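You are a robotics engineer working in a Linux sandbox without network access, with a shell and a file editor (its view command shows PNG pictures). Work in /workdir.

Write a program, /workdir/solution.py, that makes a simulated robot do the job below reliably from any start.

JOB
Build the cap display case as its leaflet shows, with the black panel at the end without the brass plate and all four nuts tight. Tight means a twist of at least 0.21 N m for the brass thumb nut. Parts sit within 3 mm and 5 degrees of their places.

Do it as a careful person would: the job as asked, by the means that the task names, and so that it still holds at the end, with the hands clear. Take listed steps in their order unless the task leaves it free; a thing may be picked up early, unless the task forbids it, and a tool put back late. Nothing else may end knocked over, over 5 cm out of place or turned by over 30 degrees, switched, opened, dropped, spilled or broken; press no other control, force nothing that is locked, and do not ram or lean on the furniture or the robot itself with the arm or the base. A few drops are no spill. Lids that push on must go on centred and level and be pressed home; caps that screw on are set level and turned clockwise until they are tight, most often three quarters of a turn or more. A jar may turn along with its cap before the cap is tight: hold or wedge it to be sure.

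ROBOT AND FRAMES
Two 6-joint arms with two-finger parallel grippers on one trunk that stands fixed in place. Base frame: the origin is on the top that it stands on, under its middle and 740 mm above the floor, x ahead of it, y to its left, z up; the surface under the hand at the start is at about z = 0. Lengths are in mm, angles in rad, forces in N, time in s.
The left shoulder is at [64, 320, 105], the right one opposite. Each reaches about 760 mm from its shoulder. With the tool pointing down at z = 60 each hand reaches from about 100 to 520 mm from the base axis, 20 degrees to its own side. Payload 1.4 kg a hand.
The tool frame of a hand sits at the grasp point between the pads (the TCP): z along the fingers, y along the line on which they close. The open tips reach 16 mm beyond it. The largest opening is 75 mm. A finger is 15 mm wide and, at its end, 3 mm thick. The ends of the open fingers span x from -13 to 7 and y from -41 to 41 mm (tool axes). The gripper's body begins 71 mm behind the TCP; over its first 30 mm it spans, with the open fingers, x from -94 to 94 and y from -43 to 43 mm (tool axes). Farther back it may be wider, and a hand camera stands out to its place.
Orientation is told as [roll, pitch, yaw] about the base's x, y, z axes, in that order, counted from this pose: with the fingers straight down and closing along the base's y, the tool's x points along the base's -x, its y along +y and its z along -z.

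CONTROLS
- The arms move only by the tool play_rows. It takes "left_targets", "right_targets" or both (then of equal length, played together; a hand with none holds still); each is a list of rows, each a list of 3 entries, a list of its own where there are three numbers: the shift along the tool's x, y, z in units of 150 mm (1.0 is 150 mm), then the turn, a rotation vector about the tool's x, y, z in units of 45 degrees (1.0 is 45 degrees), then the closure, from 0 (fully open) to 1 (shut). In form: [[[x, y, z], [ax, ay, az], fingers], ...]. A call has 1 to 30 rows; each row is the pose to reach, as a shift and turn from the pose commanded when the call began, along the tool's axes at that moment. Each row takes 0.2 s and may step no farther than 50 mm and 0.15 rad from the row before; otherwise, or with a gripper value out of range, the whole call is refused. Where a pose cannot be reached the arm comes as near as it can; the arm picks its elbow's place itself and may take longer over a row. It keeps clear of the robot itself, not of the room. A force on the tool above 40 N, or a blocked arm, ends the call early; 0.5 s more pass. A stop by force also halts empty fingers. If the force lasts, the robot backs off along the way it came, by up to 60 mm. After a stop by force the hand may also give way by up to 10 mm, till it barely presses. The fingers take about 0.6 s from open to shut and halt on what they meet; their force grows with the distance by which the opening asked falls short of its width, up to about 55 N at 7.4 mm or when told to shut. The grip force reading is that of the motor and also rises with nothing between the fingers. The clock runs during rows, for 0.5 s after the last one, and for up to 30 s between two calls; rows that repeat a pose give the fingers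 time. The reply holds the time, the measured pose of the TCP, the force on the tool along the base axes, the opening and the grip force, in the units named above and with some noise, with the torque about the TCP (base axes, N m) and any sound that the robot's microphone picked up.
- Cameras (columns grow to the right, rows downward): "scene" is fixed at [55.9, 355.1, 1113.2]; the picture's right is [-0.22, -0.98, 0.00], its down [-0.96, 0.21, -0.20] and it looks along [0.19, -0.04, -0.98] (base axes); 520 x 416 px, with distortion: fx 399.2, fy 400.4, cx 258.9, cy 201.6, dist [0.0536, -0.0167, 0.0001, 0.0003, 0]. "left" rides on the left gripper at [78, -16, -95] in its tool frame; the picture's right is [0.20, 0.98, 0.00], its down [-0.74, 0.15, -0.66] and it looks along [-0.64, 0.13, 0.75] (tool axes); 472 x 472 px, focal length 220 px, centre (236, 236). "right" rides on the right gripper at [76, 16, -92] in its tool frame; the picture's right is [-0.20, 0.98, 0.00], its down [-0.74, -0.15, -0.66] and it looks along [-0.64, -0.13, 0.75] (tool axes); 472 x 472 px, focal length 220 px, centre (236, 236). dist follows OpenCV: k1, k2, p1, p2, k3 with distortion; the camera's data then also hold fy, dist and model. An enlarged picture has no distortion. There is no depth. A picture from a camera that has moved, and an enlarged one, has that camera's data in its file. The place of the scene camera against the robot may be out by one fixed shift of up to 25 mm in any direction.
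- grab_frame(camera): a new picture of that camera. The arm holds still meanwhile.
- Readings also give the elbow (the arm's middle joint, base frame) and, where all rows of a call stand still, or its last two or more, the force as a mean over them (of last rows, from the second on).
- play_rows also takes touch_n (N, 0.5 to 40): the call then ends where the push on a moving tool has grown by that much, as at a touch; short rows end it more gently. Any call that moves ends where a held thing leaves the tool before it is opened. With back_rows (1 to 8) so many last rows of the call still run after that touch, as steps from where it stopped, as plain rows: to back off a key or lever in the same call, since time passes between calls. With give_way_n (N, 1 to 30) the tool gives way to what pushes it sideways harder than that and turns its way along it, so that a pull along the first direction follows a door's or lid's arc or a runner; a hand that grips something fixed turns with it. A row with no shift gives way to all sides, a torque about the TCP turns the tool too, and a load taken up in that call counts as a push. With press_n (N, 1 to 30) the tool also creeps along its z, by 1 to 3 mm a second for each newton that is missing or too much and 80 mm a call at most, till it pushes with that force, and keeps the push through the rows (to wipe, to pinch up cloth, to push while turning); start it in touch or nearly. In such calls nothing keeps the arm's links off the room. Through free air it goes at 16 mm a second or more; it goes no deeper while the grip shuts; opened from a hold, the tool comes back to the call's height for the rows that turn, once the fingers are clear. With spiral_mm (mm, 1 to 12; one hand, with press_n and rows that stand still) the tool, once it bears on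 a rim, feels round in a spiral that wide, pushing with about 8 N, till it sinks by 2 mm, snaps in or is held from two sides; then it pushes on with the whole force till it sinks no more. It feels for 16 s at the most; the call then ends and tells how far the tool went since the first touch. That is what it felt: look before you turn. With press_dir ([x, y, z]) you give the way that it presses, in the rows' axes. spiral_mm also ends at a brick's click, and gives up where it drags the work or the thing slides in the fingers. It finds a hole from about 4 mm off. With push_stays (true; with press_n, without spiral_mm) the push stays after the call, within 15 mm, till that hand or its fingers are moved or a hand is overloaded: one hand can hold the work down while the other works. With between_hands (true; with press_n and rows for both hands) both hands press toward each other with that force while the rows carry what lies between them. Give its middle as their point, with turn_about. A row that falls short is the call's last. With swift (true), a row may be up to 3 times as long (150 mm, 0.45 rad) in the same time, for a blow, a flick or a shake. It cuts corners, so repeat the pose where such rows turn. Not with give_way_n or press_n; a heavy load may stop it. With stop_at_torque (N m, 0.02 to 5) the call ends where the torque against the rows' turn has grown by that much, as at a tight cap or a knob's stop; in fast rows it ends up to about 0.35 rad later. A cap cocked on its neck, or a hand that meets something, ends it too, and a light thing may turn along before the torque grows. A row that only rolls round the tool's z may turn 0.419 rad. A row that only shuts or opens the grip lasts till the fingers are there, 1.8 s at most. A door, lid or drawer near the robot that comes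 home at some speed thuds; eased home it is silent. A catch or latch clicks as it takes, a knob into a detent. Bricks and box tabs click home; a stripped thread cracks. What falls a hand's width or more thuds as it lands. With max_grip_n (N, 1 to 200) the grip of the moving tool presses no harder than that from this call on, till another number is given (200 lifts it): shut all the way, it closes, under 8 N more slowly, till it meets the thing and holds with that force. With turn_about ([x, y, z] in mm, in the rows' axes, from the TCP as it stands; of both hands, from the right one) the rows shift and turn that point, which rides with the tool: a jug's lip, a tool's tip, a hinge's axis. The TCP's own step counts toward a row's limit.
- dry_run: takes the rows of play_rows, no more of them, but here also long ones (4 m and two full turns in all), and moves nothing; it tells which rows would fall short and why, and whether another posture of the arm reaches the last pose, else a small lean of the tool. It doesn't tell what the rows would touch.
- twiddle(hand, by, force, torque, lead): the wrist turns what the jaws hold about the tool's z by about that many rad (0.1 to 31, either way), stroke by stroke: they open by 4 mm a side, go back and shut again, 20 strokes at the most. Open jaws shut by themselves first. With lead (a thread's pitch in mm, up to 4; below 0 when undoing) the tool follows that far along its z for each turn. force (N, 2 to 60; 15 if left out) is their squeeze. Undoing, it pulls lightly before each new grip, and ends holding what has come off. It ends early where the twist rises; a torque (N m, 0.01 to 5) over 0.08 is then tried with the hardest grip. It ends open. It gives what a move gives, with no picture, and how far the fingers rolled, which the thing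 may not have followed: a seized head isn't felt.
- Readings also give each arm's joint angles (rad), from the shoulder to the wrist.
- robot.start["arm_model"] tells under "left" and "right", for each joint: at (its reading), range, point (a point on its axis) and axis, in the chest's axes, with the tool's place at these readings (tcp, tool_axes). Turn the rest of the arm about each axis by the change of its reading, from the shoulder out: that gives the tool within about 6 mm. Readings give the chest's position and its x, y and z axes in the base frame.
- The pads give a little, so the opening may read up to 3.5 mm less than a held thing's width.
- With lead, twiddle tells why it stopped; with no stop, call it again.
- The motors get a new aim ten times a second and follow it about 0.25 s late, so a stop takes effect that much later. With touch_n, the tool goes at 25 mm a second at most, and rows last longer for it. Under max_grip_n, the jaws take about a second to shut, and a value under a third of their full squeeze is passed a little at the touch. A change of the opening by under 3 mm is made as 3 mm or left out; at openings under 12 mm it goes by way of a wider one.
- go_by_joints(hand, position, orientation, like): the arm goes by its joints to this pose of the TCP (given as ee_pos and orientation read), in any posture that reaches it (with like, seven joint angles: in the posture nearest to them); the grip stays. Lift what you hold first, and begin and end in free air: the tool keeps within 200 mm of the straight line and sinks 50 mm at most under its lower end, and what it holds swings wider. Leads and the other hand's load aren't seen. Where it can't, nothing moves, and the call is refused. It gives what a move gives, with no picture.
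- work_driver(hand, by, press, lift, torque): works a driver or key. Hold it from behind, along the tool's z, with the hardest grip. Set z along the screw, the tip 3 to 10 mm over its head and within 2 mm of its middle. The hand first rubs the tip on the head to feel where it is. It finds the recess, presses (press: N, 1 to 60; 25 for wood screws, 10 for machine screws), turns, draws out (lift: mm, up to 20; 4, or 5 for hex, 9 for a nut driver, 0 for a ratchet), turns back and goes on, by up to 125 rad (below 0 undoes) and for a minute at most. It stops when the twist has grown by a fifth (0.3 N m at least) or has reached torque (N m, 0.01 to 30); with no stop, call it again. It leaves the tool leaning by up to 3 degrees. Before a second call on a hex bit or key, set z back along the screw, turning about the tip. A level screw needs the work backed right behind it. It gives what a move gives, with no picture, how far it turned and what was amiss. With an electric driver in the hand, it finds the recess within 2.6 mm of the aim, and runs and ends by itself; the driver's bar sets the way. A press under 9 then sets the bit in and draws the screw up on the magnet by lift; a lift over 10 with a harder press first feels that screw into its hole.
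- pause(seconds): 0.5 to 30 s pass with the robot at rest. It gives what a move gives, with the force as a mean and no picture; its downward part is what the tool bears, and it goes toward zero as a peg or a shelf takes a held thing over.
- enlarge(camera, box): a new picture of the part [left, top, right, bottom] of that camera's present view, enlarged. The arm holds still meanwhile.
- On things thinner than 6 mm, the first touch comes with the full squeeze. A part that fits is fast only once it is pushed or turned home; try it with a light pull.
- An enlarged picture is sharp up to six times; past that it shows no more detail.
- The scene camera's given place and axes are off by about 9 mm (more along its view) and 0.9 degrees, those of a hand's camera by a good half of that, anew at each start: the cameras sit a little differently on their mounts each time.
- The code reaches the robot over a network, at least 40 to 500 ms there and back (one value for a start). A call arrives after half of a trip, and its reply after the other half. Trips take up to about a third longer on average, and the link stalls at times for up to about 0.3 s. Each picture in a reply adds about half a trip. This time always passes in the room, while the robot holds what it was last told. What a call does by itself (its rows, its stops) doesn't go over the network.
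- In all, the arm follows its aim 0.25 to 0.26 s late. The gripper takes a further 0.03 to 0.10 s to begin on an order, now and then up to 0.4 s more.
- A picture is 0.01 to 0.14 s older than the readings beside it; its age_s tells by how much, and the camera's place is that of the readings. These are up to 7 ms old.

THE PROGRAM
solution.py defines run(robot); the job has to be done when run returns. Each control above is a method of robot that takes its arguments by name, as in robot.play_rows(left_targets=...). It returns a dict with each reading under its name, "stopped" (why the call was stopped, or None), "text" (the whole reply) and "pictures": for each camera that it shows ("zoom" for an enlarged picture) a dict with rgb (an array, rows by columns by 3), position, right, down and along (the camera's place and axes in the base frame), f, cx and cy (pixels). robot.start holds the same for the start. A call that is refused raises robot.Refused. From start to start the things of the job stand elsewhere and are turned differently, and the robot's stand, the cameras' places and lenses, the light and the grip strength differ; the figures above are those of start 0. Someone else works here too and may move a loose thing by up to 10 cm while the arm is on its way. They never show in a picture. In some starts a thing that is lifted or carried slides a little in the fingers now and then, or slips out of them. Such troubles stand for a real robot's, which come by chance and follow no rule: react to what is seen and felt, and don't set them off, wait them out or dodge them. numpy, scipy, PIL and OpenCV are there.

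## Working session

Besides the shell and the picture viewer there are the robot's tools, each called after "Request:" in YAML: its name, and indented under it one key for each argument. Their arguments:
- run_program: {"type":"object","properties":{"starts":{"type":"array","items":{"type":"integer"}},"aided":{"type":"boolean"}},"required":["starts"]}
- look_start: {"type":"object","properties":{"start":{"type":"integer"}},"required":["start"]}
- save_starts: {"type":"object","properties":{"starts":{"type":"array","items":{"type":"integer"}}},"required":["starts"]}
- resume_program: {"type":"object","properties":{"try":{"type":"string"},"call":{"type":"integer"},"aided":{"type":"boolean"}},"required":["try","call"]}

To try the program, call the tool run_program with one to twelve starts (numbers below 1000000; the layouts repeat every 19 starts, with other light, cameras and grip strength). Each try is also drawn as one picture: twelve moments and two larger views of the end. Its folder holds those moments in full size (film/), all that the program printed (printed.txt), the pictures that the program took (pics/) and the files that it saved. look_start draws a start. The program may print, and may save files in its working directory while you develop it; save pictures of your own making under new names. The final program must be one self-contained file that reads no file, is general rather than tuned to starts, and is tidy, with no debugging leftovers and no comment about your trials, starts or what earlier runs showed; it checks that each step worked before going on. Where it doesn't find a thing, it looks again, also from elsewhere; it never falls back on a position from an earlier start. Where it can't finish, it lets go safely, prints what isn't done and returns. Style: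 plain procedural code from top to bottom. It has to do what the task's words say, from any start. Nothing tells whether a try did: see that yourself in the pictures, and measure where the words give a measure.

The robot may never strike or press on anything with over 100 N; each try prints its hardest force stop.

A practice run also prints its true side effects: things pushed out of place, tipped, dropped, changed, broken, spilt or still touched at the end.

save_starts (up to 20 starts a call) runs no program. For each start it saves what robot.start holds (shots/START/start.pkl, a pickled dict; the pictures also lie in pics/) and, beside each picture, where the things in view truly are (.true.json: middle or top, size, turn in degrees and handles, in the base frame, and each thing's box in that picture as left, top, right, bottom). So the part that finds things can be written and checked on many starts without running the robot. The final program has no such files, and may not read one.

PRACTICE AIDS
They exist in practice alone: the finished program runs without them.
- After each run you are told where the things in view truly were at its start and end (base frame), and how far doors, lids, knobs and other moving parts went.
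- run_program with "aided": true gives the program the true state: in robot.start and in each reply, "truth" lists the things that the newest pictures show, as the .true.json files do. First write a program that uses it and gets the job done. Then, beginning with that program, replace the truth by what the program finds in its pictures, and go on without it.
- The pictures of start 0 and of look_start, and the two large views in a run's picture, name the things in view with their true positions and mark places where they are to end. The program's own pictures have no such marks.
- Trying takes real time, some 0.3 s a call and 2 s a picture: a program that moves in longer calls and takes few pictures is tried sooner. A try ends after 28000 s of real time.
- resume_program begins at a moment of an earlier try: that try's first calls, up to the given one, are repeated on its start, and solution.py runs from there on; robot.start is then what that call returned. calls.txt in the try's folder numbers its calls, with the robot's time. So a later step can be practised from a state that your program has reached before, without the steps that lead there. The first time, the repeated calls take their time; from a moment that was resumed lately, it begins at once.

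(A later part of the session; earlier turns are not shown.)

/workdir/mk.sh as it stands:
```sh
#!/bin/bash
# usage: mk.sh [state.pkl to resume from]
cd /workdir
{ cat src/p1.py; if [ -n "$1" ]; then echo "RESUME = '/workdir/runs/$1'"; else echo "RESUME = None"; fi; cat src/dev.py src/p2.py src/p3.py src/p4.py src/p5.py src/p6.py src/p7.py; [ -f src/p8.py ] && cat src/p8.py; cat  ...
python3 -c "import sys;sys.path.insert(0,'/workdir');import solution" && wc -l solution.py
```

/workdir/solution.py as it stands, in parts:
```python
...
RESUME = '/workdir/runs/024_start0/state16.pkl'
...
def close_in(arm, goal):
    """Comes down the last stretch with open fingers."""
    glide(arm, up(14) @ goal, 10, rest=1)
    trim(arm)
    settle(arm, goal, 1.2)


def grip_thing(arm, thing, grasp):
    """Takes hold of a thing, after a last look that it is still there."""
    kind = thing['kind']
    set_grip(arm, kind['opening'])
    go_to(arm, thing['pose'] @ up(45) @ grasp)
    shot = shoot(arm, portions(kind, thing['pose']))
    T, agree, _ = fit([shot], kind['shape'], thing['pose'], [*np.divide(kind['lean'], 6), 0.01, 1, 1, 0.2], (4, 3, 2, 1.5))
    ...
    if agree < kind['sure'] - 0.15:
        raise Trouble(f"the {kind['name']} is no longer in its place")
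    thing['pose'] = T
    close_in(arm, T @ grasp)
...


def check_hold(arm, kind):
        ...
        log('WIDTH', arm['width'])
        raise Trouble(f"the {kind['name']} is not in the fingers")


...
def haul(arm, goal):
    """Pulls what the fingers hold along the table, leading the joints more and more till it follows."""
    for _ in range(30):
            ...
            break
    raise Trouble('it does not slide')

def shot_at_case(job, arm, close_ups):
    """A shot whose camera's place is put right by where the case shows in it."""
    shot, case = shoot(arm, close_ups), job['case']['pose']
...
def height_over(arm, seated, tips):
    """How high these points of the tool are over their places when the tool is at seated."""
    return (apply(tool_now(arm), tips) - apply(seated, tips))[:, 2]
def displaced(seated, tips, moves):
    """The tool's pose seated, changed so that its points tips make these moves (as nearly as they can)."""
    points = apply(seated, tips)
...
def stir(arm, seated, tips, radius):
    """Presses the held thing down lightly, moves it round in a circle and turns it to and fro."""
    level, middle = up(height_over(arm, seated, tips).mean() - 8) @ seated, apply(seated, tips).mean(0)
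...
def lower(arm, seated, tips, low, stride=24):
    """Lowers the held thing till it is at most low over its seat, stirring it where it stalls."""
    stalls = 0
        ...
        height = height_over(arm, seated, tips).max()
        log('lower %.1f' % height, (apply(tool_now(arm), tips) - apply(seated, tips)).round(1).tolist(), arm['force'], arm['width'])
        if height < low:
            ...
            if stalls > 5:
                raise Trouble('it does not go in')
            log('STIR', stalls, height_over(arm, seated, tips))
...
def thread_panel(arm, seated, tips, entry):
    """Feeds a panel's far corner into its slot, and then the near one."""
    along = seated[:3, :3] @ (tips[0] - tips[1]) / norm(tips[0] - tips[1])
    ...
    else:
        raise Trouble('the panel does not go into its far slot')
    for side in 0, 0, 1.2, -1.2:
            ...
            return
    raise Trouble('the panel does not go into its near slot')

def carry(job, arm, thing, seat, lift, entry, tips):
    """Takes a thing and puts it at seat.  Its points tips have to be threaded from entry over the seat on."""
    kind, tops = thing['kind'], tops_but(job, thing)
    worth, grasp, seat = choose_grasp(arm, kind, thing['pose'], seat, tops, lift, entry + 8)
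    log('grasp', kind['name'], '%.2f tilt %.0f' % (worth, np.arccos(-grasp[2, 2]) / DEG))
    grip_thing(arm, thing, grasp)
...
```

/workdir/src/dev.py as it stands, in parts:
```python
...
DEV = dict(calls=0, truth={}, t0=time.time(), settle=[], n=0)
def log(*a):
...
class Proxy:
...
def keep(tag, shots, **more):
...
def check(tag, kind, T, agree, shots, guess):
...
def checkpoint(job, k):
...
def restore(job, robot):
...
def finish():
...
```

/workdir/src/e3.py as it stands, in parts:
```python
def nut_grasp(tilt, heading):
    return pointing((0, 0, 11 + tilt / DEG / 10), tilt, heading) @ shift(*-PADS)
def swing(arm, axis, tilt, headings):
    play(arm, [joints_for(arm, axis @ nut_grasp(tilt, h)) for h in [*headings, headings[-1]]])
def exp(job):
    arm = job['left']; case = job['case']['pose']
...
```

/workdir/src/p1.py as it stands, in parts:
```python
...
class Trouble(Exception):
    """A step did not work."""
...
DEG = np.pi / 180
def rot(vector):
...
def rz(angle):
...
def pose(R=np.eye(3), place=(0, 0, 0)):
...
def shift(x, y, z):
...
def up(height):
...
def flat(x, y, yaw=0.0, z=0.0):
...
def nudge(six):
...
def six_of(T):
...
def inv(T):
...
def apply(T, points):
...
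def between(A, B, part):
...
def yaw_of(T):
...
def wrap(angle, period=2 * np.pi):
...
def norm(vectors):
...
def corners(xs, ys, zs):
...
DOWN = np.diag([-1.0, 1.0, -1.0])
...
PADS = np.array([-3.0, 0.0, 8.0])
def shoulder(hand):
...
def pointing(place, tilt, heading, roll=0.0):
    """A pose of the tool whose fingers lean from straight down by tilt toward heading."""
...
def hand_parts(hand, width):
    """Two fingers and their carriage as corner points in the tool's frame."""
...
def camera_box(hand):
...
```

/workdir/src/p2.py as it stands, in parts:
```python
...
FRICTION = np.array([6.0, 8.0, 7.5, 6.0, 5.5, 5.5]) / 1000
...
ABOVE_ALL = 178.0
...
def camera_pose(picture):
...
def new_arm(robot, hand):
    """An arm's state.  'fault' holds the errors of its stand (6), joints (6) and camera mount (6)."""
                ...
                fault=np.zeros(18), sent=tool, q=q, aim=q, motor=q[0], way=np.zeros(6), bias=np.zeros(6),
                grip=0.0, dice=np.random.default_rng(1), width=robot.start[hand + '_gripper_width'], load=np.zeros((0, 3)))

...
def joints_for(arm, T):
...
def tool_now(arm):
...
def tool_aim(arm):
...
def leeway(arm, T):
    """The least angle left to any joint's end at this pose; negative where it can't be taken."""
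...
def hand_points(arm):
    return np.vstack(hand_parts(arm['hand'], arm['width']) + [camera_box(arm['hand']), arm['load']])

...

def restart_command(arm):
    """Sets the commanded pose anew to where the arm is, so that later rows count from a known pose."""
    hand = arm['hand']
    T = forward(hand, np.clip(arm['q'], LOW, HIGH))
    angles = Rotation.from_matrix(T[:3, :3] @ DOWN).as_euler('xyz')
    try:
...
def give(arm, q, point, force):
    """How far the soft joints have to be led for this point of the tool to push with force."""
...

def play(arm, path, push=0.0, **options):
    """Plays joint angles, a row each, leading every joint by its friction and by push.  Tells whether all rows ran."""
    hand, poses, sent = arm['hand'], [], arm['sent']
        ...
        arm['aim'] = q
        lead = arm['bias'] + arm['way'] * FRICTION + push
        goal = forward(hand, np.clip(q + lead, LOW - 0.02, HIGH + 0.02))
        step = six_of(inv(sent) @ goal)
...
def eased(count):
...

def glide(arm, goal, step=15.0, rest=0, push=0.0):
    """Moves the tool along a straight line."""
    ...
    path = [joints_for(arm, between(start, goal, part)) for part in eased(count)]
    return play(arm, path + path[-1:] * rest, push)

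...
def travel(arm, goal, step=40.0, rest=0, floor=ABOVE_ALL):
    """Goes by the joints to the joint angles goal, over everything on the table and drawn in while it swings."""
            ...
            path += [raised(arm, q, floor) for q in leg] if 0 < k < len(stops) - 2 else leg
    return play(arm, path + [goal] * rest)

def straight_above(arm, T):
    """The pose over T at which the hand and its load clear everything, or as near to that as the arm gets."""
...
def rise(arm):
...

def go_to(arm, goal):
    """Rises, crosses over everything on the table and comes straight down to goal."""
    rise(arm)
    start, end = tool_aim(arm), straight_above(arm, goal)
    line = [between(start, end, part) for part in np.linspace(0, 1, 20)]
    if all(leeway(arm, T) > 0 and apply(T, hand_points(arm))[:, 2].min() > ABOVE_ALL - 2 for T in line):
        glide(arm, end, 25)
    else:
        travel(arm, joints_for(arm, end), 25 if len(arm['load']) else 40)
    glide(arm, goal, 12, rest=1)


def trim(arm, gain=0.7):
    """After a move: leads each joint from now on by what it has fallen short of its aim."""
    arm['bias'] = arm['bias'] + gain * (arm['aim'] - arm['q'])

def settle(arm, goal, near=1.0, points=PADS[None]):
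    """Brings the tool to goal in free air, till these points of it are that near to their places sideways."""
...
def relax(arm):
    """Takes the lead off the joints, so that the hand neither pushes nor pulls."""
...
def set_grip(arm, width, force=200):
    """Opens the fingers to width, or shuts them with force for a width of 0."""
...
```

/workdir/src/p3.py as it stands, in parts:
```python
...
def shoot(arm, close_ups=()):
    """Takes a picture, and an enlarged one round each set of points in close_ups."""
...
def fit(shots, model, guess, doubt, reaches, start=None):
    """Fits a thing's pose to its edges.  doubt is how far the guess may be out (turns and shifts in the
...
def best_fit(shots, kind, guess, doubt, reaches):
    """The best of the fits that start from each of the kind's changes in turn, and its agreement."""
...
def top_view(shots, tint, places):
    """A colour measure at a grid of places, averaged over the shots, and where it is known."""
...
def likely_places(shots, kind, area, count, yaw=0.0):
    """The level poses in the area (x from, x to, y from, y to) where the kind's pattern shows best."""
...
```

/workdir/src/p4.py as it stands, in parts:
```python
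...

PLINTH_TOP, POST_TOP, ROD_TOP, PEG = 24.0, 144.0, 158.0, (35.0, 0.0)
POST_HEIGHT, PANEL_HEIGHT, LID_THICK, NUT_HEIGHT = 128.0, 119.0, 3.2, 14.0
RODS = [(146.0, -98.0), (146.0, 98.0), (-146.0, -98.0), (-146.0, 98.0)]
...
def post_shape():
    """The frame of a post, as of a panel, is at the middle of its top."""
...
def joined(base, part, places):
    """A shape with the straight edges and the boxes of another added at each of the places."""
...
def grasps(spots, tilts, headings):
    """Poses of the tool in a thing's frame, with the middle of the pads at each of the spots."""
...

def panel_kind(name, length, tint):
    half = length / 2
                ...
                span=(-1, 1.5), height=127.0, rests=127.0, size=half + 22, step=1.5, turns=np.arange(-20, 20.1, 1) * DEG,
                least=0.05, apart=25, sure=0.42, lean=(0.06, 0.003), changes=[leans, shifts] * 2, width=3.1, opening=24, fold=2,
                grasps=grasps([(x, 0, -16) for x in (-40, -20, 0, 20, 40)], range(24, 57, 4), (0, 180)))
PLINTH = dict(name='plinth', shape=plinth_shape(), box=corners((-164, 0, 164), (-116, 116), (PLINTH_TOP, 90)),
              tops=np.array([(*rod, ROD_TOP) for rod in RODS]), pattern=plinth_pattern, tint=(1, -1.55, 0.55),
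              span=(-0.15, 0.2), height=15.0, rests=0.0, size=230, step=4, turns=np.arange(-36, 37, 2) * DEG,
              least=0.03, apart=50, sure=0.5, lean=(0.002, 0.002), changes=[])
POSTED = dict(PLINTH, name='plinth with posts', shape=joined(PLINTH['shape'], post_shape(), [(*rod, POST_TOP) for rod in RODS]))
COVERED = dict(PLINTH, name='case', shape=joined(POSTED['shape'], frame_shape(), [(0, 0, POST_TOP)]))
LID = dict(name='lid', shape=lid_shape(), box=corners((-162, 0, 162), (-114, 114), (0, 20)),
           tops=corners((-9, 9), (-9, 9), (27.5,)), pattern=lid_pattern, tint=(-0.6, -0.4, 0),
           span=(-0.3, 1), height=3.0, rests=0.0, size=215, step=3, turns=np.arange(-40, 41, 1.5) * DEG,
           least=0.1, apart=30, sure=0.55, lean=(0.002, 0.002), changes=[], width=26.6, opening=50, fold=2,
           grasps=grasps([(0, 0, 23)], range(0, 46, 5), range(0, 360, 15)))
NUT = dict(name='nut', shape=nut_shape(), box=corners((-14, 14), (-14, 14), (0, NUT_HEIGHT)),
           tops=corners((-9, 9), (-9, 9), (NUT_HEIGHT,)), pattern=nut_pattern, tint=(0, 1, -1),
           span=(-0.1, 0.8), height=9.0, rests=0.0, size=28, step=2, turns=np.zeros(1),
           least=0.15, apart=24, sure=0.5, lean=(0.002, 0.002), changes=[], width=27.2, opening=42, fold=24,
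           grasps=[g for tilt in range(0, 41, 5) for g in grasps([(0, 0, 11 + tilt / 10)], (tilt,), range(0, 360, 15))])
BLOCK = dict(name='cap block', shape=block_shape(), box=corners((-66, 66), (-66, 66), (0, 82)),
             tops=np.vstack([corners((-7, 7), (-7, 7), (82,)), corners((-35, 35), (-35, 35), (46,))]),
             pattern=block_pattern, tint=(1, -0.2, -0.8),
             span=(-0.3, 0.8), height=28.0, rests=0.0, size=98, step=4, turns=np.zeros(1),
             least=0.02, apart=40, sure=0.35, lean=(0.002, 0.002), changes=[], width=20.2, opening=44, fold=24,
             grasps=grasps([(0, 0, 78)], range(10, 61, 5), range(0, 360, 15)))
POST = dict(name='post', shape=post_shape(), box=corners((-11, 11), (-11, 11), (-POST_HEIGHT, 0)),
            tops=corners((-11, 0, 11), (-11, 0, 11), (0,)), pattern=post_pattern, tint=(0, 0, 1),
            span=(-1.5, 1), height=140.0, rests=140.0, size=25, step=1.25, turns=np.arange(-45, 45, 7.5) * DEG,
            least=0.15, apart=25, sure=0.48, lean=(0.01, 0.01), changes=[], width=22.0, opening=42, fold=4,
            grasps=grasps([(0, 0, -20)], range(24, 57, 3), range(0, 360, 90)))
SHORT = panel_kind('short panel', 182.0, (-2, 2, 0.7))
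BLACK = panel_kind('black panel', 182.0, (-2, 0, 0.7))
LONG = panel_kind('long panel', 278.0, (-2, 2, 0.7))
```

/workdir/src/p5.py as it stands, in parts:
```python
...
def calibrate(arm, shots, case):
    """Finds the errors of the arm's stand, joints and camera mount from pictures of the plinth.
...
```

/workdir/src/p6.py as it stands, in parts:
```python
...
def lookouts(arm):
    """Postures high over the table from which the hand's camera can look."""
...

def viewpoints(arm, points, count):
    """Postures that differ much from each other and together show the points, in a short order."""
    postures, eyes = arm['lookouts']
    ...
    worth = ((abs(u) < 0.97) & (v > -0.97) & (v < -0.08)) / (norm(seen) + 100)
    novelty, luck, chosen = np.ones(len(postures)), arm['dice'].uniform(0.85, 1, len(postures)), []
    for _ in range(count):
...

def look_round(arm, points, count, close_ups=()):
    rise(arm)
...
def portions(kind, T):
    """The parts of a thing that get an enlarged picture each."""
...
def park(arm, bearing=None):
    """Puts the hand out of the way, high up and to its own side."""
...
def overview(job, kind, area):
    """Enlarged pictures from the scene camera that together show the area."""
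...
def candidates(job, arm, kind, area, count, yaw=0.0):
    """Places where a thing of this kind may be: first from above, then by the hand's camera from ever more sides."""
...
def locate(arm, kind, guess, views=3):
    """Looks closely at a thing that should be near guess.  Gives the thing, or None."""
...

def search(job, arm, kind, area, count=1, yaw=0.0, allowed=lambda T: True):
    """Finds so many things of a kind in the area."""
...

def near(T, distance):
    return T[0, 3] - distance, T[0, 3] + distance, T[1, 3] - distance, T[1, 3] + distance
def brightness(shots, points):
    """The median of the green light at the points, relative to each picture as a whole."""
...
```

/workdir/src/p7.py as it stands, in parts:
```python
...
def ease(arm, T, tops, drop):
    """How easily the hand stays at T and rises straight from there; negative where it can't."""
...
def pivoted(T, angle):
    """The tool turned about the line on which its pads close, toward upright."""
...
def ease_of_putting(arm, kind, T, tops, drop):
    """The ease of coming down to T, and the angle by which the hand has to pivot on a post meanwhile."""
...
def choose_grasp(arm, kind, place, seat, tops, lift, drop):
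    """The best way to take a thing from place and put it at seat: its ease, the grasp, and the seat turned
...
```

View /workdir/tmp/a.png

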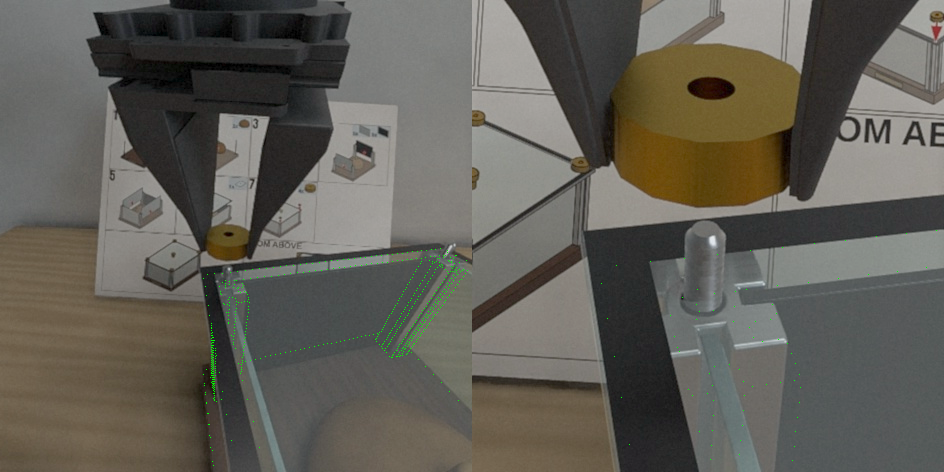

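```bash
cd /workdir; python3 - <<'E'
p=open('src/p4.py').read()
p=p.replace("POSTED = dict(PLINTH, name='plinth with posts', shape=joined(PLINTH['shape'], post_shape(), [(*rod, POST_TOP) for rod in RODS]))\nCOVERED = dict(PLINTH, name='case', shape=",
"POSTED = dict(PLINTH, name='plinth with posts', shape=joined(PLINTH['shape'], post_shape(), [(*rod, POST_TOP) for rod in RODS]),\n              changes=[[shift(*step) for step in corners((-2.5, 0, 2.5), (-2.5, 0, 2.5), (0,))]])\nCOVERED = dict(POSTED, name='case', shape=")
p=p.replace("""def panel_kind(name, length, tint):""","""def nut_grasp(tilt, heading):
    return pointing((0, 0, 11 + tilt / DEG / 10), tilt, heading) @ shift(*-PADS)


def panel_kind(name, length, tint):""")
p=p.replace("grasps=[g for tilt in range(0, 41, 5) for g in grasps([(0, 0, 11 + tilt / 10)], (tilt,), range(0, 360, 15))])","grasps=[nut_grasp(tilt * DEG, heading * DEG) for tilt in range(0, 41, 5) for heading in range(0, 360, 15)])")
p=p.replace("width=3.1, opening=24, fold=2,","width=3.1, opening=24, fold=2, weight=length / 230,")
p=p.replace("width=26.6, opening=50, fold=2,","width=26.6, opening=50, fold=2, weight=5.0,")
p=p.replace("width=27.2, opening=42, fold=24,","width=27.2, opening=42, fold=24, weight=0.6,")
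p=p.replace("width=20.2, opening=44, fold=24,","width=20.2, opening=44, fold=24, weight=1.5,")
p=p.replace("width=22.0, opening=42, fold=4,","width=22.0, opening=42, fold=4, weight=0.8,")
p=p.replace("POST_HEIGHT, PANEL_HEIGHT, LID_THICK, NUT_HEIGHT = 128.0, 119.0, 3.2, 14.0","POST_HEIGHT, PANEL_HEIGHT, LID_THICK, NUT_HEIGHT, THREAD_TURNS = 128.0, 119.0, 3.2, 14.0, 6.3")
open('src/p4.py','w').write(p)

p=open('src/p2.py').read()
p=p.replace("""grip=0.0, dice=np.random.default_rng(1), width=robot.start[hand + '_gripper_width'], load=np.zeros((0, 3)))""",
"""grip=0.0, width=robot.start[hand + '_gripper_width'], thing=None, dice=np.random.default_rng(1))""")
p=p.replace("""    return np.vstack(hand_parts(arm['hand'], arm['width']) + [camera_box(arm['hand']), arm['load']])""",
"""    \"\"\"The corners of the hand and of what it holds, in the tool's frame.\"\"\"
    load = [apply(arm['held'], arm['thing']['kind']['box'])] if arm['thing'] else []
    return np.vstack(hand_parts(arm['hand'], arm['width']) + [camera_box(arm['hand'])] + load)""")
p=p.replace('''def play(arm, path, push=0.0, **options):
    """Plays joint angles, a row each, leading every joint by its friction and by push.  Tells whether all rows ran."""''','''def play(arm, path, **options):
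    """Plays joint angles, a row each, leading every joint by its friction."""''')
p=p.replace("arm['way'] * FRICTION + push\n","arm['way'] * FRICTION\n")
p=p.replace("""            restart_command(arm)
            return False
    return True
""","""            restart_command(arm)
            if reply['stopped']:
                raise Trouble(f"the arm was {reply['stopped']}")
            return
""")
p=p.replace("def glide(arm, goal, step=15.0, rest=0, push=0.0):","def glide(arm, goal, step=15.0, rest=0):")
p=p.replace("    return play(arm, path + path[-1:] * rest, push)","    play(arm, path + path[-1:] * rest)")
p=p.replace("    return play(arm, path + [goal] * rest)","    play(arm, path + [goal] * rest)")
p=p.replace("25 if len(arm['load']) else 40","25 if arm['thing'] else 40")
old=p[p.index("def go_to"):p.index("def trim")]
new='''def go_to(arm, goal):
    """Rises, crosses over everything on the table and comes straight down to goal."""
    points = hand_points(arm)
    if norm((apply(tool_aim(arm), points) - apply(goal, points))[:, :2]).max() > 8:
        rise(arm)
        start, end = tool_aim(arm), straight_above(arm, goal)
        line = [between(start, end, part) for part in np.linspace(0, 1, 20)]
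        if all(leeway(arm, T) > 0 and apply(T, points)[:, 2].min() > ABOVE_ALL - 2 for T in line):
            glide(arm, end, 25)
        else:
            travel(arm, joints_for(arm, end), 25 if arm['thing'] else 40)
    glide(arm, goal, 12, rest=1)


'''
p=p.replace(old,new)
open('src/p2.py','w').write(p)

p=open('src/p6.py').read()
p=p.replace('''def viewpoints(arm, points, count):
    """Postures that differ much from each other and together show the points, in a short order."""''','''def viewpoints(arm, points, count, among):
    """Postures that differ much from each other and together show the points, in a short order."""''')
p=p.replace("novelty, luck, chosen = np.ones(len(postures)), arm","novelty, luck, chosen = np.ones(len(postures)) * among, arm")
p=p.replace("def look_round(arm, points, count, close_ups=()):","def look_round(arm, points, count, close_ups=(), among=True):")
p=p.replace("viewpoints(arm, points, count):\n        travel","viewpoints(arm, points, count, among):\n        travel")
old=p[p.index("def search"):p.index("def near")]
new='''def search(job, arm, kind, area, count=1, yaw=0.0, allowed=lambda T: True, level=0.0):
    """Finds so many things of a kind in the area, on a surface at that level."""
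    found, sought = [], dict(kind, height=kind['height'] + level, rests=kind['rests'] + level)
    for guess in candidates(job, arm, sought, area, count + 4, yaw):
        if allowed(guess) and all(norm((guess - other['pose'])[:2, 3]) > kind['apart'] for other in found):
            thing = locate(arm, kind, guess)
            if thing and allowed(thing['pose']):
                found.append(thing)
            if len(found) == count:
                return found
    raise Trouble(f"the {kind['name']} is not to be seen")


'''
p=p.replace(old,new)
open('src/p6.py','w').write(p)
E
cat > src/p8.py <<'E'
# ---------------------------------------------------------------- taking and putting

def tops_but(job, thing):
    return np.vstack([apply(other['pose'], other['kind']['tops']) for other in job['things'] if other is not thing])


def close_in(arm, goal):
    """Comes down the last stretch with open fingers."""
    glide(arm, up(14) @ goal, 10, rest=1)
    trim(arm)
    settle(arm, goal, 1.2)


def hover(arm, thing, grasp, opening):
    """Brings the open hand over a thing for a last look that it is still there."""
    kind = thing['kind']
    set_grip(arm, opening)
    go_to(arm, up(45) @ thing['pose'] @ grasp)
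    shot = shoot(arm, portions(kind, thing['pose']))
    T, agree, _ = fit([shot], kind['shape'], thing['pose'], [*np.divide(kind['lean'], 6), 0.01, 1.2, 1.2, 0.2], (6, 4, 3, 2, 1.5))
    check('hover', kind, T, agree, [shot], thing['pose'])
    if agree < kind['sure'] - 0.15:
        raise Trouble(f"the {kind['name']} is no longer in its place")
    thing['pose'] = T


def holds(arm, width):
    return arm['grip'] == 1 and max(width - 4.5, 0.8) < arm['width'] < width + 2


def check_hold(arm, kind):
    if not holds(arm, kind['width']):
        log('WIDTH', arm['width'])
        raise Trouble(f"the {kind['name']} is not in the fingers")


def grip_thing(arm, thing, grasp):
    hover(arm, thing, grasp, thing['kind']['opening'])
    close_in(arm, thing['pose'] @ grasp)
    set_grip(arm, 0)
    log('gripped', arm['width'], six_of(inv(thing['pose'] @ grasp) @ tool_now(arm)) * [57, 57, 57, 1, 1, 1])
    check_hold(arm, thing['kind'])


def take(arm, thing, grasp):
    """Grips a thing and lifts it off."""
    kind = thing['kind']
    grip_thing(arm, thing, grasp)
    arm['thing'], arm['held'] = thing, inv(grasp)
    arm['bias'] = arm['bias'] + give(arm, arm['aim'], apply(arm['held'], kind['box'].mean(0)), [0, 0, kind['weight']])
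    glide(arm, up(30) @ thing['pose'] @ grasp, 6, rest=1)
    log('lifted', (tool_now(arm) - tool_aim(arm))[:3, 3], arm['force'], arm['width'])
    check_hold(arm, kind)
    trim(arm)


def let_go(arm, opening):
    relax(arm)
    set_grip(arm, opening)
    arm['thing'] = None
    glide(arm, up(30) @ tool_aim(arm), 8)


def haul(arm, goal):
    """Pulls what the fingers hold along the table, leading the joints more and more till it follows."""
    for _ in range(30):
        left = (goal - tool_now(arm))[:2, 3]
        if norm(left) < 3.5:
            return
        if norm(arm['force']) > 28:
            break
        trim(arm, 1)
        arm['aim'] = arm['q']
        glide(arm, shift(*-left * max(1 - 18 / norm(left), 0), 0) @ goal, 8, rest=1)
    log('haul', left, tool_now(arm)[2, 3] - goal[2, 3], arm['bias'] * 1000, arm['force'], arm['torque'])
    raise Trouble('it does not slide')


def shot_at_case(job, arm, close_ups):
    """A shot whose camera's place is put right by where the case shows in it."""
    shot, case = shoot(arm, close_ups), job['case']['pose']
    seen, agree = best_fit([shot], job['case']['kind'], case, [0.002] * 3 + [1.2] * 3, (5, 3, 2, 1.5))
    check('case_' + arm['hand'], job['case']['kind'], seen, agree, [shot], case)
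    return dict(shot, eye=case @ inv(seen) @ shot['eye'])


def look_at_load(job, arms, targets):
    """Finds how the first arm holds its load, as these arms' cameras show it against the case."""
    kind, guess = arms[0]['thing']['kind'], tool_now(arms[0]) @ arms[0]['held']
    close_ups = [target + corners((-20, 20), (-20, 20), (-15, 20)) for target in targets] + portions(kind, guess)
    shots = [shot_at_case(job, arm, close_ups) for arm in arms]
    T, agree = best_fit(shots, kind, guess, [0.02] * 3 + [2] * 3, (8, 5, 3, 2, 1.5))
    check('held', kind, T, agree, shots, guess)
    arms[0]['held'] = inv(tool_now(arms[0])) @ T


def bring_over(job, arm, seat, entry, tips, watchers=()):
    """Brings the load over its seat.  Gives the tool's pose with the load seated, and its tips in the tool's frame."""
    go_to(arm, up(entry + 12) @ seat @ inv(arm['held']))
    trim(arm)
    settle(arm, up(entry + 8) @ seat @ inv(arm['held']), 2)
    check_hold(arm, arm['thing']['kind'])
    if entry:
        look_at_load(job, [arm, *watchers], apply(up(entry) @ seat, tips))
    return seat @ inv(arm['held']), apply(arm['held'], tips)


def height_over(arm, seated, tips):
    """How high these points of the tool are over their places when the tool is at seated."""
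    return (apply(tool_now(arm), tips) - apply(seated, tips))[:, 2]


def displaced(seated, tips, moves):
    """The tool's pose seated, changed so that its points tips make these moves (as nearly as they can)."""
    points = apply(seated, tips)
    middle, moves = points.mean(0), np.broadcast_to(moves, points.shape)
    levers = np.vstack([np.cross(lever, np.eye(3)) for lever in points - middle])
    turn = np.linalg.lstsq(levers, (moves - moves.mean(0)).ravel(), rcond=None)[0]
    return shift(*middle + moves.mean(0)) @ pose(rot(turn)) @ shift(*-middle) @ seated


def stir(arm, seated, tips, radius):
    """Presses the held thing down lightly, moves it round in a circle and turns it to and fro."""
    level, middle = up(height_over(arm, seated, tips).mean() - 8) @ seated, apply(seated, tips).mean(0)
    twist, path = radius / (norm(tips - tips.mean(0)).max() + 60), []
    for turn in np.linspace(0, 4 * np.pi, 26):
        part = min(turn / 2, 1, 2 * np.pi - turn / 2)
        move = flat(*(middle + rz(turn) @ [radius * part, 0, 0])[:2], part * twist * np.sin(1.5 * turn))
        path.append(joints_for(arm, move @ shift(*-middle[:2], 0) @ level))
    play(arm, path)


def lower(arm, seated, tips, low, stride=24):
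    """Lowers the held thing till it is at most low over its seat, stirring it where it stalls."""
    stalls = 0
    while True:
        height = height_over(arm, seated, tips).max()
        log('lower %.1f' % height, (apply(tool_now(arm), tips) - apply(seated, tips)).round(1).tolist(), arm['force'], arm['width'])
        if height < low:
            return
        glide(arm, up(max(height - stride, low - 7)) @ seated, 5, rest=1)
        if height_over(arm, seated, tips).max() > max(height - 3, low):
            stalls += 1
            if stalls > 5:
                raise Trouble('it does not go in')
            log('STIR', stalls, height_over(arm, seated, tips))
            stir(arm, seated, tips, 1.5 + stalls)


def thread_panel(arm, seated, tips, entry):
    """Feeds a panel's far corner into its slot, and then the near one."""
    along = seated[:3, :3] @ (tips[0] - tips[1]) / norm(tips[0] - tips[1])
    axes = np.array([along, np.cross([0, 0, 1], along), [0, 0, 1]])

    def corners_now():
        return (apply(tool_now(arm), tips) - apply(seated, tips)) @ axes.T - [0, 0, entry]

    def held_at(ahead, sides, heights):
        return displaced(seated, tips, np.c_[[ahead] * 2, sides, np.add(heights, entry)] @ axes)

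    def sweep(ahead, swings, heights):
        turns = np.linspace(0, 2 * np.pi, int(4 * max(swings)) + 5)
        play(arm, [joints_for(arm, held_at(ahead, np.sin(turn) * np.array(swings), heights)) for turn in turns])

    def drops(corner, ahead, sides, heights):
        glide(arm, held_at(ahead, sides, heights), 3, rest=1)
        log('corner', corner, sides, corners_now().round(1).tolist(), arm['force'])
        if corners_now()[corner, 2] > -3.5:
            sweep(ahead, (5 - 5 * corner, 5), heights)
            log('swept', corners_now().round(1).tolist(), arm['force'])
        return corners_now()[corner, 2] < -3.5

    for ahead, side in (-1, 0), (-2, 0), (-3, 1.2), (-3, -1.2):
        settle(arm, held_at(ahead, (side, side), (3, 14)), 0.6, tips[:1])
        if drops(0, ahead, (side, side), (-8, 3)):
            break
    else:
        raise Trouble('the panel does not go into its far slot')
    for side in 0, 0, 1.2, -1.2:
        glide(arm, held_at(1, (0, side), (-9, 4)), 3)
        sweep(3.5, (2.5, 0), (-9, 4))
        ahead, far_side, _ = corners_now()[0]
        log('pushed', corners_now().round(1).tolist(), arm['force'])
        settle(arm, held_at(ahead, (far_side, side), (-9, 3)), 0.7, tips[1:])
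        if drops(1, ahead + 2, (far_side, side), (-13, -8)):
            return
    raise Trouble('the panel does not go into its near slot')


def thread(job, arm, seat, entry, tips):
    """Brings the load's tips onto their rods or into their slots, which begin at entry over the seat."""
    panel = len(tips) == 2
    seated, tips = bring_over(job, arm, seat, entry, tips, [job['right']] * panel)
    if entry and panel:
        thread_panel(arm, seated, tips, entry)
    elif entry:
        settle(arm, up(entry + 3) @ seated, 0.5 if len(tips) == 1 else 1, tips)
        lower(arm, seated, tips, entry - 5, 11)


def keep_trying(arm, action):
    """Does something with the load in the hand, again where it fails while the load is still there."""
    for left in 2, 1, 0:
        try:
            return action()
        except Trouble as trouble:
            log('AGAIN', trouble)
            if not left or not holds(arm, arm['thing']['kind']['width']):
                raise


def carry(job, arm, thing, seat, lift, entry, tips):
    """Takes a thing and puts it at seat.  Its points tips have to be threaded from entry over the seat on."""
    kind, tops = thing['kind'], tops_but(job, thing)
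    worth, grasp, seat = choose_grasp(arm, kind, thing['pose'], seat, tops, lift, entry + 8)
    log('grasp', kind['name'], '%.2f tilt %.0f' % (worth, np.arccos(-grasp[2, 2]) / DEG))
    take(arm, thing, grasp)
    tips = tips[np.argsort(-apply(arm['held'], tips)[:, 2])]
    keep_trying(arm, lambda: thread(job, arm, seat, entry, tips))
    thing['pose'] = seat
    angle = ease_of_putting(arm, kind, seat @ inv(arm['held']), tops, entry + 8)[1]
    if angle:
        lower(arm, seat @ inv(arm['held']), apply(arm['held'], tips), entry / 2 + 4)
        set_grip(arm, 0, 10)
        glide(arm, pivoted(tool_aim(arm), angle), 8, rest=2)
        set_grip(arm, 0)
        arm['held'] = inv(pivoted(inv(arm['held']), angle))
    lower(arm, seat @ inv(arm['held']), apply(arm['held'], tips), 4.5)
    let_go(arm, kind['opening'])


def put_down(arm):
    """Sets what the hand still holds back on its place, as far down as it goes, and opens the hand."""
    thing = arm['thing']
    if thing and holds(arm, thing['kind']['width']):
        seated, foot = thing['pose'] @ inv(arm['held']), apply(arm['held'], [thing['kind']['box'].mean(0)])
        try:
            if norm((tool_aim(arm) - seated)[:2, 3]) > 12:
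                go_to(arm, up(60) @ seated)
                trim(arm)
                settle(arm, up(55) @ seated, 0.7, foot)
            lower(arm, seated, foot, 4.5)
        except Trouble as trouble:
            log('PUT DOWN', trouble)
    if arm['grip'] == 1:
        let_go(arm, min(arm['width'] + 20, 75))
    rise(arm)


def confirm(job, arm, thing):
    """Checks in a picture, and if in doubt in more, that a thing sits where it was put."""
    kind, seat = thing['kind'], thing['pose']

    def in_place(T):
        return norm((inv(seat) @ T)[:3, 3] * [kind['width'] > 5, 1, 1]) < 4
    shot = shot_at_case(job, arm, portions(kind, seat))
    T, agree, _ = fit([shot], kind['shape'], seat, [0.004] * 3 + [1.5] * 3, (4, 3, 2, 1.5))
    check('confirm', kind, T, agree, [shot], seat)
    if agree > kind['sure'] and in_place(T):
        return
    found = locate(arm, dict(kind, changes=[[up(z) for z in (4, 8, 12, 16)]]), seat, rise_by=8)
    if not found or not in_place(found['pose']):
        thing['pose'] = found['pose'] if found else seat
        raise Trouble(f"the {kind['name']} does not sit in its place")


# ---------------------------------------------------------------- screwing

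def best_stroke(arm, seat, tops):
    """The tilt, and the first and last heading, with which the hand swings farthest round a rod."""
    headings = np.arctan2(*(seat[:3, 3] - shoulder(arm['hand']))[1::-1]) + np.arange(55, -56, -5) * DEG
    strokes = []
    for tilt in np.arange(15, 41, 5) * DEG:
        easy = [ease(arm, seat @ nut_grasp(tilt, heading), tops, 20) > 0.06 for heading in headings]
        labels, count = ndimage.label(easy)
        strokes += [(tilt, *headings[labels == k + 1][[0, -1]]) for k in range(count)]
    if not strokes:
        raise Trouble('the rod is out of reach')
    return max(strokes, key=lambda stroke: stroke[1] - stroke[2] - 0.6 * stroke[0])


def swing(arm, nut_place, tilt, start, end):
    """Swings the hand round the nut's axis from one heading to another."""
    headings = np.linspace(start, end, int(abs(end - start) / 0.135) + 2)
    play(arm, [joints_for(arm, nut_place @ nut_grasp(tilt, heading)) for heading in [*headings[1:], end]])


def set_nut(job, arm, seat):
    """Sets the held nut on the tip of its rod and feels that the rod holds it sideways."""
    seated, tips = bring_over(job, arm, seat, ROD_TOP - seat[2, 3], np.zeros((1, 3)))
    settle(arm, up(ROD_TOP - seat[2, 3] + 3) @ seated, 0.5, tips)
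    lower(arm, seated, tips, THREAD_TURNS + 2.7, 11)
    glide(arm, up(THREAD_TURNS - 3) @ seated, 3, rest=1)
    level, places = up(height_over(arm, seated, tips)[0]) @ seated, []
    for side in 7, -7, 0:
        glide(arm, level @ shift(0, side, 0), 4, rest=1)
        places.append(apply(tool_now(arm), tips)[0])
    log('captive', norm(places[0] - places[1]), np.array(places) - apply(seated, tips))
    if norm(places[0] - places[1]) > 8:
        raise Trouble('the nut does not sit on its rod')


def screw_down(arm, nut, seat, tilt, first, last):
    """Turns a nut down its rod: in whole strokes with a light grip, then bit by bit till the twist says that it is tight."""
    while nut['turns'] < 2 * THREAD_TURNS:
        place = up(max(THREAD_TURNS - nut['turns'], 0)) @ seat
        near_end = nut['turns'] > THREAD_TURNS - 1.6
        set_grip(arm, 0, 200 if near_end else 15)
        check_hold(arm, NUT)
        headings = np.linspace(first, last, int((first - last) / (8 * DEG)) + 1 if near_end else 2)
        twists = []
        for start, end in zip(headings, headings[1:]):
            swing(arm, place, tilt, start, end)
            nut['turns'] += (start - end) / (2 * np.pi)
            twists.append(arm['torque'][2])
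            if near_end and arm['torque'][2] > 0.46:
                log('tight', '%.2f' % nut['turns'], np.array(twists), arm['width'])
                return
        log('stroke', '%.2f' % nut['turns'], (tool_now(arm) @ inv(nut_grasp(tilt, last)))[:3, 3] - seat[:3, 3], np.array(twists), arm['width'])
        set_grip(arm, 38)
        swing(arm, place, tilt, last, first)
        trim(arm, 0.4)
    raise Trouble('the nut does not get tight')


E
cat > src/p9.py <<'E'
# ---------------------------------------------------------------- finding the parts

PLINTH_AREA, LID_AREA, NUT_AREA = (220, 430, 60, 400), (200, 460, -260, 160), (60, 660, -440, 140)
POST_AREA, BLOCK_AREA, PANEL_AREA = (20, 450, 400, 780), (280, 680, 420, 800), (180, 500, 300, 680)


def loose(job, *kinds):
    return [thing for thing in job['things'] if any(thing['kind'] is kind for kind in kinds) and not thing.get('built')]


def replace(job, old, new):
    """Forgets the old things and keeps the new ones."""
    job['things'] = [thing for thing in job['things'] if not any(thing is other for other in old)]
    job['things'] += [dict(kind=thing['kind'], pose=thing['pose']) for thing in new]


def learn_errors(job, arm):
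    """Finds the plinth and learns the arm's errors from pictures of it."""
    for guess in candidates(job, arm, PLINTH, PLINTH_AREA, 1):
        points = apply(guess, corners((-150, 0, 150), (-100, 0, 100), (PLINTH_TOP,)))
        shots = look_round(arm, points, 20, portions(PLINTH, guess))
        case = calibrate(arm, shots, guess)
        log('cal', arm['hand'], np.array(DEV['cal']), guess[:2, 3], yaw_of(guess) / DEG, None if case is None else np.r_[case[:2, 3], yaw_of(case) / DEG], arm['fault'][:6])
        if case is None: keep('cal_' + arm['hand'], shots)
        else:
            arm['lookouts'] = lookouts(arm)
            return case
    raise Trouble('the plinth is not to be seen clearly')


def plate_end(arm, case):
    """Tells at which end of the plinth the brass plate is: -1 for the near one, 1 for the far one."""
    spots = apply(case, corners((-164.5,), np.linspace(-60, 60, 25), (11, 15, 19)))
    behind = np.array([inv(eye @ case)[0, 3] for eye in arm['lookouts'][1]])
    shots = look_round(arm, spots, 3, among=behind < max(np.percentile(behind, 4), -270))
    yellow, known = top_view(shots, NUT['tint'], spots.reshape(25, 3, 3))
    contrast = yellow[7:18].mean() - (yellow[:4].mean() + yellow[21:].mean()) / 2
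    log('plate', contrast, known.mean())
    keep('plate', shots)
    if not known.all():
        raise Trouble("the plinth's end is not to be seen")
    return -1 if contrast > 0.1 else 1


def get_ready(job):
    """Learns the errors of both arms and of the scene camera, and where the plinth is."""
    left, right = job['left'], job['right']
    for arm in left, right:
        if 'lookouts' not in arm:
            play(arm, [arm['q'] - [0, 0.5 * part, 0, 0, 0, 0] for part in eased(8)])
            restart_command(arm)
            arm['lookouts'] = lookouts(arm)
    case = job['case']['pose'] = learn_errors(job, left)
    DEV['frame'] = case.copy()
    job['plate'] = plate_end(left, case)
    park(left)
    shots = overview(job, PLINTH, near(case, 40))
    for guess in likely_places(shots, PLINTH, near(case, 70), 1):
        seen, agree, _ = fit(shots, PLINTH['shape'], guess, [0.015, 0.015, 0.05, 10, 10, 25], (14, 10, 7, 5, 3, 2))
        check('scene', PLINTH, seen, agree, shots, case)
        job['scene camera'] = case @ inv(seen) @ job['scene camera']
    right['fault'][:6] = six_of(case @ inv(learn_errors(job, right)) @ nudge(right['fault'][:6]))
    right['lookouts'] = lookouts(right)


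def find_case(job):
    """Looks where the plinth is now, and moves all that is built on it along."""
    arm, case = job['left'], job['case']
    park(job['right'])
    found = locate(arm, case['kind'], case['pose']) or search(job, arm, case['kind'], near(case['pose'], 120), 1, yaw_of(case['pose']))[0]
    moved = flat(*found['pose'][:2, 3], yaw_of(found['pose'])) @ inv(case['pose'])
    for thing in job['things']:
        if thing.get('built'):
            thing['pose'] = moved @ thing['pose']


def find_posts(job, count=4):
    old = loose(job, POST)
    replace(job, old, search(job, job['left'], POST, POST_AREA, len(old) or count))


def find_block(job):
    replace(job, loose(job, BLOCK), search(job, job['left'], BLOCK, BLOCK_AREA))


def find_panels(job):
    """Finds the panels that stand in the rack; of the two small ones, the darker is the black one."""
    arm, old = job['left'], loose(job, LONG, SHORT, BLACK)
    kinds = [thing['kind'] for thing in old] or [LONG, LONG, SHORT, BLACK]
    panels = search(job, arm, LONG, PANEL_AREA, sum(kind is LONG for kind in kinds))
    rack = panels[0]['pose']

    def in_rack(T):
        apart = all(abs((inv(panel['pose']) @ T)[1, 3]) > 20 for panel in panels)
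        return apart and abs((inv(rack) @ T)[0, 3]) < 20 and abs(wrap(yaw_of(T) - yaw_of(rack), np.pi)) < 0.07
    small = [kind for kind in (SHORT, BLACK) if any(kind is other for other in kinds)]
    for kind in small:
        panels += search(job, arm, kind, near(rack, 140), 1, yaw_of(rack), in_rack)
    log('bright', np.array([brightness(p['shots'], apply(p['pose'], p['kind']['tops'])) for p in panels]))
    lighter_first = sorted(panels[len(panels) - len(small):], key=lambda panel: -brightness(panel['shots'], apply(panel['pose'], SHORT['tops'])))
    for panel, kind in zip(lighter_first, small):
        panel['kind'] = kind
    replace(job, old, panels)


def find_lid(job):
    replace(job, loose(job, LID), search(job, job['right'], LID, LID_AREA))


def the_lid(job):
    return next(thing for thing in job['things'] if thing['kind'] is LID)


def on_lid(job, T):
    x, y, z = (inv(the_lid(job)['pose']) @ T)[:3, 3]
    return abs(x) < 162 and abs(y) < 114 and z > -5


def find_nuts(job):
    """Looks whether the nuts are where they are believed to be, and searches the table for the others."""
    arm, lid, old = job['right'], the_lid(job), loose(job, NUT)
    park(job['left'])
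    nuts = [nut for nut in (locate(arm, NUT, nut['pose']) for nut in old) if nut]

    def new(T):
        return norm((T - lid['pose'])[:2, 3]) > 40 and all(norm((T - nut['pose'])[:2, 3]) > 24 for nut in nuts)
    if len(nuts) < (len(old) or 4):
        nuts += search(job, arm, NUT, NUT_AREA, (len(old) or 4) - len(nuts), allowed=new)
    replace(job, old, nuts)


def find_parts(job):
    for kind, find in (POST, find_posts), (BLOCK, find_block), (LONG, find_panels), (LID, find_lid), (NUT, find_nuts):
        if not loose(job, kind):
            find(job)


# ---------------------------------------------------------------- making room

WORK_PLACE, LID_PLACE = flat(301, 99, 13 * DEG), flat(352, -156, 8 * DEG)


def gather_nuts(job):
    """Lays the nuts on the lid, which will bring them within the left hand's reach."""
    arm, lid = job['right'], the_lid(job)
    for nut in loose(job, NUT):
        if not on_lid(job, nut['pose']):
            places = [lid['pose'] @ shift(*spot) for spot in corners((-60, 60), (-48, 48), (LID_THICK,))]
            place = max(places, key=lambda T: min(norm((T - other['pose'])[:2, 3]).clip(0, 60) for other in loose(job, NUT)))
            carry(job, arm, nut, place, 40, 0, np.zeros((1, 3)))


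def lid_moved(job, start):
    """Takes note of where the lid has got to from start, with the nuts that lie on it."""
    lid = the_lid(job)
    end, lid['pose'] = lid['pose'], start
    for nut in loose(job, NUT):
        if on_lid(job, nut['pose']):
            nut['pose'] = end @ inv(start) @ nut['pose']
    lid['pose'] = end


def slide_lid(job):
    arm, lid = job['right'], the_lid(job)
    grasp = choose_grasp(arm, dict(LID, fold=1), lid['pose'], LID_PLACE, tops_but(job, lid), 40, 40)[1]
    grip_thing(arm, lid, grasp)
    start = lid['pose']
    haul(arm, pose(start[:3, :3], LID_PLACE[:3, 3]) @ grasp)
    glide(arm, LID_PLACE @ grasp, 8, rest=1)
    let_go(arm, LID['opening'])
    found = locate(arm, LID, LID_PLACE)
    lid['pose'] = found['pose'] if found else LID_PLACE
    lid_moved(job, start)
    if not found:
        raise Trouble('the lid is not where it was slid to')
    park(arm)


def drag_plinth(job, handle, thickness, move):
    """Drags the plinth by its peg or a rod; handle is the point of it for the pads."""
    arm, case = job['left'], job['case']
    start, way = apply(case['pose'], handle), np.arctan2(move[1], move[0])
    grips = [pointing(start, tilt * DEG, way + side) @ shift(*-PADS) for tilt in (0, 10, 20) for side in (np.pi / 2, -np.pi / 2)]
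    tops = tops_but(job, case)
    grip = max(grips, key=lambda T: min(ease(arm, T, tops, 50), ease(arm, shift(*move, 0) @ T, tops, 50), 0.15) - T[2, 2])
    log('drag', handle, move, 'tilt', np.arccos(-grip[2, 2]) / DEG, ease(arm, grip, tops, 50))
    grasp = inv(case['pose']) @ grip
    hover(arm, case, grasp, 36)
    close_in(arm, case['pose'] @ grasp)
    set_grip(arm, 0)
    log('gripped', arm['width'])
    if not holds(arm, thickness):
        raise Trouble('the plinth is not in the fingers')
    haul(arm, shift(*move, 0) @ grip)
    lever = (start - case['pose'][:3, 3])[:2]
    turn = (lever[0] * move[1] - lever[1] * move[0]) / (135 ** 2 + lever @ lever)
    case['pose'] = flat(*apply(tool_now(arm), PADS)[:2], yaw_of(case['pose']) + turn) @ shift(-handle[0], -handle[1], 0)
    let_go(arm, 36)
    find_case(job)


def move_plinth(job):
    """Brings the plinth to where the left hand reaches all four rods from above."""
    pivot = np.array([80.0, 54.0, 0.0])
    for _ in range(8):
        case = job['case']['pose']
        off, turn = (apply(WORK_PLACE, pivot) - apply(case, pivot))[:2], wrap(yaw_of(WORK_PLACE) - yaw_of(case))
        log('plinth', six_of(inv(WORK_PLACE) @ case) * [57, 57, 57, 1, 1, 1], off, turn / DEG)
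        if norm(apply(case, PLINTH['tops'])[:, :2] - apply(WORK_PLACE, PLINTH['tops'])[:, :2]).max() < 9:
            return
        if norm(off) > 6 + 60 * abs(turn):
            drag_plinth(job, (-job['plate'] * PEG_OFFSET, 0, 35), 12.0, off)
        else:
            rod = (*RODS[2], 118)
            turned = case @ shift(*pivot) @ flat(0, 0, turn) @ shift(*-pivot)
            drag_plinth(job, rod, 5.5, (apply(turned, rod) - apply(case, rod))[:2] + off)
    raise Trouble('the plinth does not come to a place where the arm reaches all of it')


# ---------------------------------------------------------------- building

def build_in(job, arm, kind, seat, lift, entry, tips):
    """Puts a part at its seat on the plinth; one that is there already but not down is taken up again."""
    seat, things = job['case']['pose'] @ seat, loose(job, kind)
    begun = [thing for thing in things if norm((thing['pose'] - seat)[:2, 3]) < 12]
    thing = max(begun or things, key=lambda thing: choose_grasp(arm, kind, thing['pose'], seat, tops_but(job, thing), lift, entry + 8)[0])
    if begun and thing['pose'][2, 3] - seat[2, 3] < entry - 50:
        lift, entry = 30, 0
    carry(job, arm, thing, seat, lift, entry, np.array(tips, float))
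    confirm(job, arm, thing)
    thing['built'] = True


def put_block(job):
    build_in(job, job['left'], BLOCK, flat(-job['plate'] * PEG_OFFSET, 0, 0, PLINTH_TOP), 40, 18, [(0, 0, 0)])


def put_post(job, rod):
    build_in(job, job['left'], POST, flat(*rod, 0, POST_TOP), 70, 142, [(0, 0, -POST_HEIGHT)])


def put_panel(job, kind, seat):
    half, watcher = kind['box'][:, 0].max(), job['right']
    job['case']['kind'] = POSTED
    travel(watcher, joints_for(watcher, pointing((240, -170, 310), 55 * DEG, 70 * DEG)))
    build_in(job, job['left'], kind, up(PLINTH_TOP + PANEL_HEIGHT) @ seat, 130, 120, corners((-half, half), (0,), (-PANEL_HEIGHT,)))


def put_end_panel(job, kind):
    end = job['plate'] * (-1 if kind is BLACK else 1)
    put_panel(job, kind, flat(146 * end, 0, np.pi / 2))


def put_lid(job):
    park(job['left'])
    start = the_lid(job)['pose']
    try:
        build_in(job, job['right'], LID, up(POST_TOP), 170, ROD_TOP - POST_TOP, [(*rod, 0) for rod in RODS])
    finally:
        lid_moved(job, start)
    job['case']['kind'] = COVERED


def put_nut(job, rod):
    """Takes a nut from the lid, sets it on the rod and turns it tight."""
    arm, seat = job['left'], flat(*apply(job['case']['pose'], (*rod, 0))[:2], 0, POST_TOP + LID_THICK)
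    gather_nuts(job)
    park(job['right'])
    nut = min(loose(job, NUT), key=lambda nut: norm((nut['pose'] - seat)[:3, 3]))
    tops = tops_but(job, nut)
    tilt, first, last = best_stroke(arm, seat, tops)
    log('stroke', np.array([tilt, first, last]) / DEG)
    if 'turns' in nut:
        set_grip(arm, 38)
        goal = up(max(THREAD_TURNS - nut['turns'], 0)) @ seat @ nut_grasp(tilt, first)
        go_to(arm, up(30) @ goal)
        close_in(arm, goal)
    else:
        heading = max(np.arange(0, 360, 10) * DEG, key=lambda heading: ease(arm, nut['pose'] @ nut_grasp(tilt, heading), tops, 40) - abs(wrap(yaw_of(nut['pose']) + heading - first)) / 50)
        take(arm, nut, nut_grasp(tilt, heading))
        keep_trying(arm, lambda: set_nut(job, arm, seat @ flat(0, 0, first - heading)))
        nut['pose'], nut['turns'], arm['thing'] = seat, 0.0, None
    screw_down(arm, nut, seat, tilt, first, last)
    let_go(arm, NUT['opening'])
    confirm(job, arm, nut)
    nut['built'] = True


def plan():
    """The steps in their order: what each does, its function and arguments, and how its parts are found again."""
    steps = [('finding the plinth', get_ready, (), ()), ('finding the parts', find_parts, (), ()),
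             ('gathering the nuts', gather_nuts, (), (find_lid, find_nuts)),
             ('sliding the lid aside', slide_lid, (), (find_lid, find_nuts)),
             ('setting the plinth ready', move_plinth, (), (find_case,)),
             ('the cap block', put_block, (), (find_case, find_block))]
    steps += [('a post', put_post, (RODS[k],), (find_case, find_posts)) for k in (0, 3, 1, 2)]
    steps += [(f"the {kind['name']}", put_end_panel, (kind,), (find_case, find_panels)) for kind in (SHORT, BLACK)]
    steps += [('a long panel', put_panel, (LONG, flat(0, y)), (find_case, find_panels)) for y in (-98, 98)]
    steps += [('the lid', put_lid, (), (find_case, find_lid, find_nuts))]
    return steps + [('a nut', put_nut, (RODS[k],), (find_case, find_nuts)) for k in (0, 1, 2, 3)]


def clear_hands(job):
    for arm in job['left'], job['right']:
        for _ in range(3):
            try:
                put_down(arm)
                park(arm)
                break
            except Trouble as trouble:
                log('CLEAR', trouble)


def attempt(job, step, arguments, finders):
    """Does a step, looking anew after each failure.  Gives what went wrong in the end, or None."""
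    problem = None
    for _ in range(4):
        try:
            for find in finders if problem else ():
                find(job)
            step(job, *arguments)
            return None
        except Trouble as trouble:
            log('TROUBLE', trouble)
            problem = str(trouble)
            if DEV.get('halt'): return problem
            clear_hands(job)
    return problem


def run(robot):
    robot = Proxy(robot)
    job = {}
    if not RESUME:
        case = dict(kind=PLINTH, pose=None, built=True)
        job = {'left': new_arm(robot, 'left'), 'right': new_arm(robot, 'right'), 'case': case, 'things': [case],
               'scene camera': camera_pose(robot.start['pictures']['scene'])}
    first = restore(job, robot)
    steps = plan()
    for k, (name, step, arguments, finders) in enumerate(steps):
        if k < first: continue
        log('STEP', k, name)
        problem = attempt(job, step, arguments, finders)
        if problem:
            print(f"Not done: {', '.join(name for name, *_ in steps[k:])}, as {problem}.")
            break
        checkpoint(job, k + 1)
    else:
        print('The case is built and its four nuts are tight.')
    clear_hands(job)
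    finish()
E
python3 - <<'E'
p=open('/workdir/src/p4.py').read()
p=p.replace("PLINTH_TOP, POST_TOP, ROD_TOP, PEG = 24.0, 144.0, 158.0, (35.0, 0.0)","PLINTH_TOP, POST_TOP, ROD_TOP, PEG_OFFSET = 24.0, 144.0, 158.0, 35.0")
open('/workdir/src/p4.py','w').write(p)
E
grep -n "PEG\b" src/p?.py; ./mk.sh
```

```text
1742 solution.py
```

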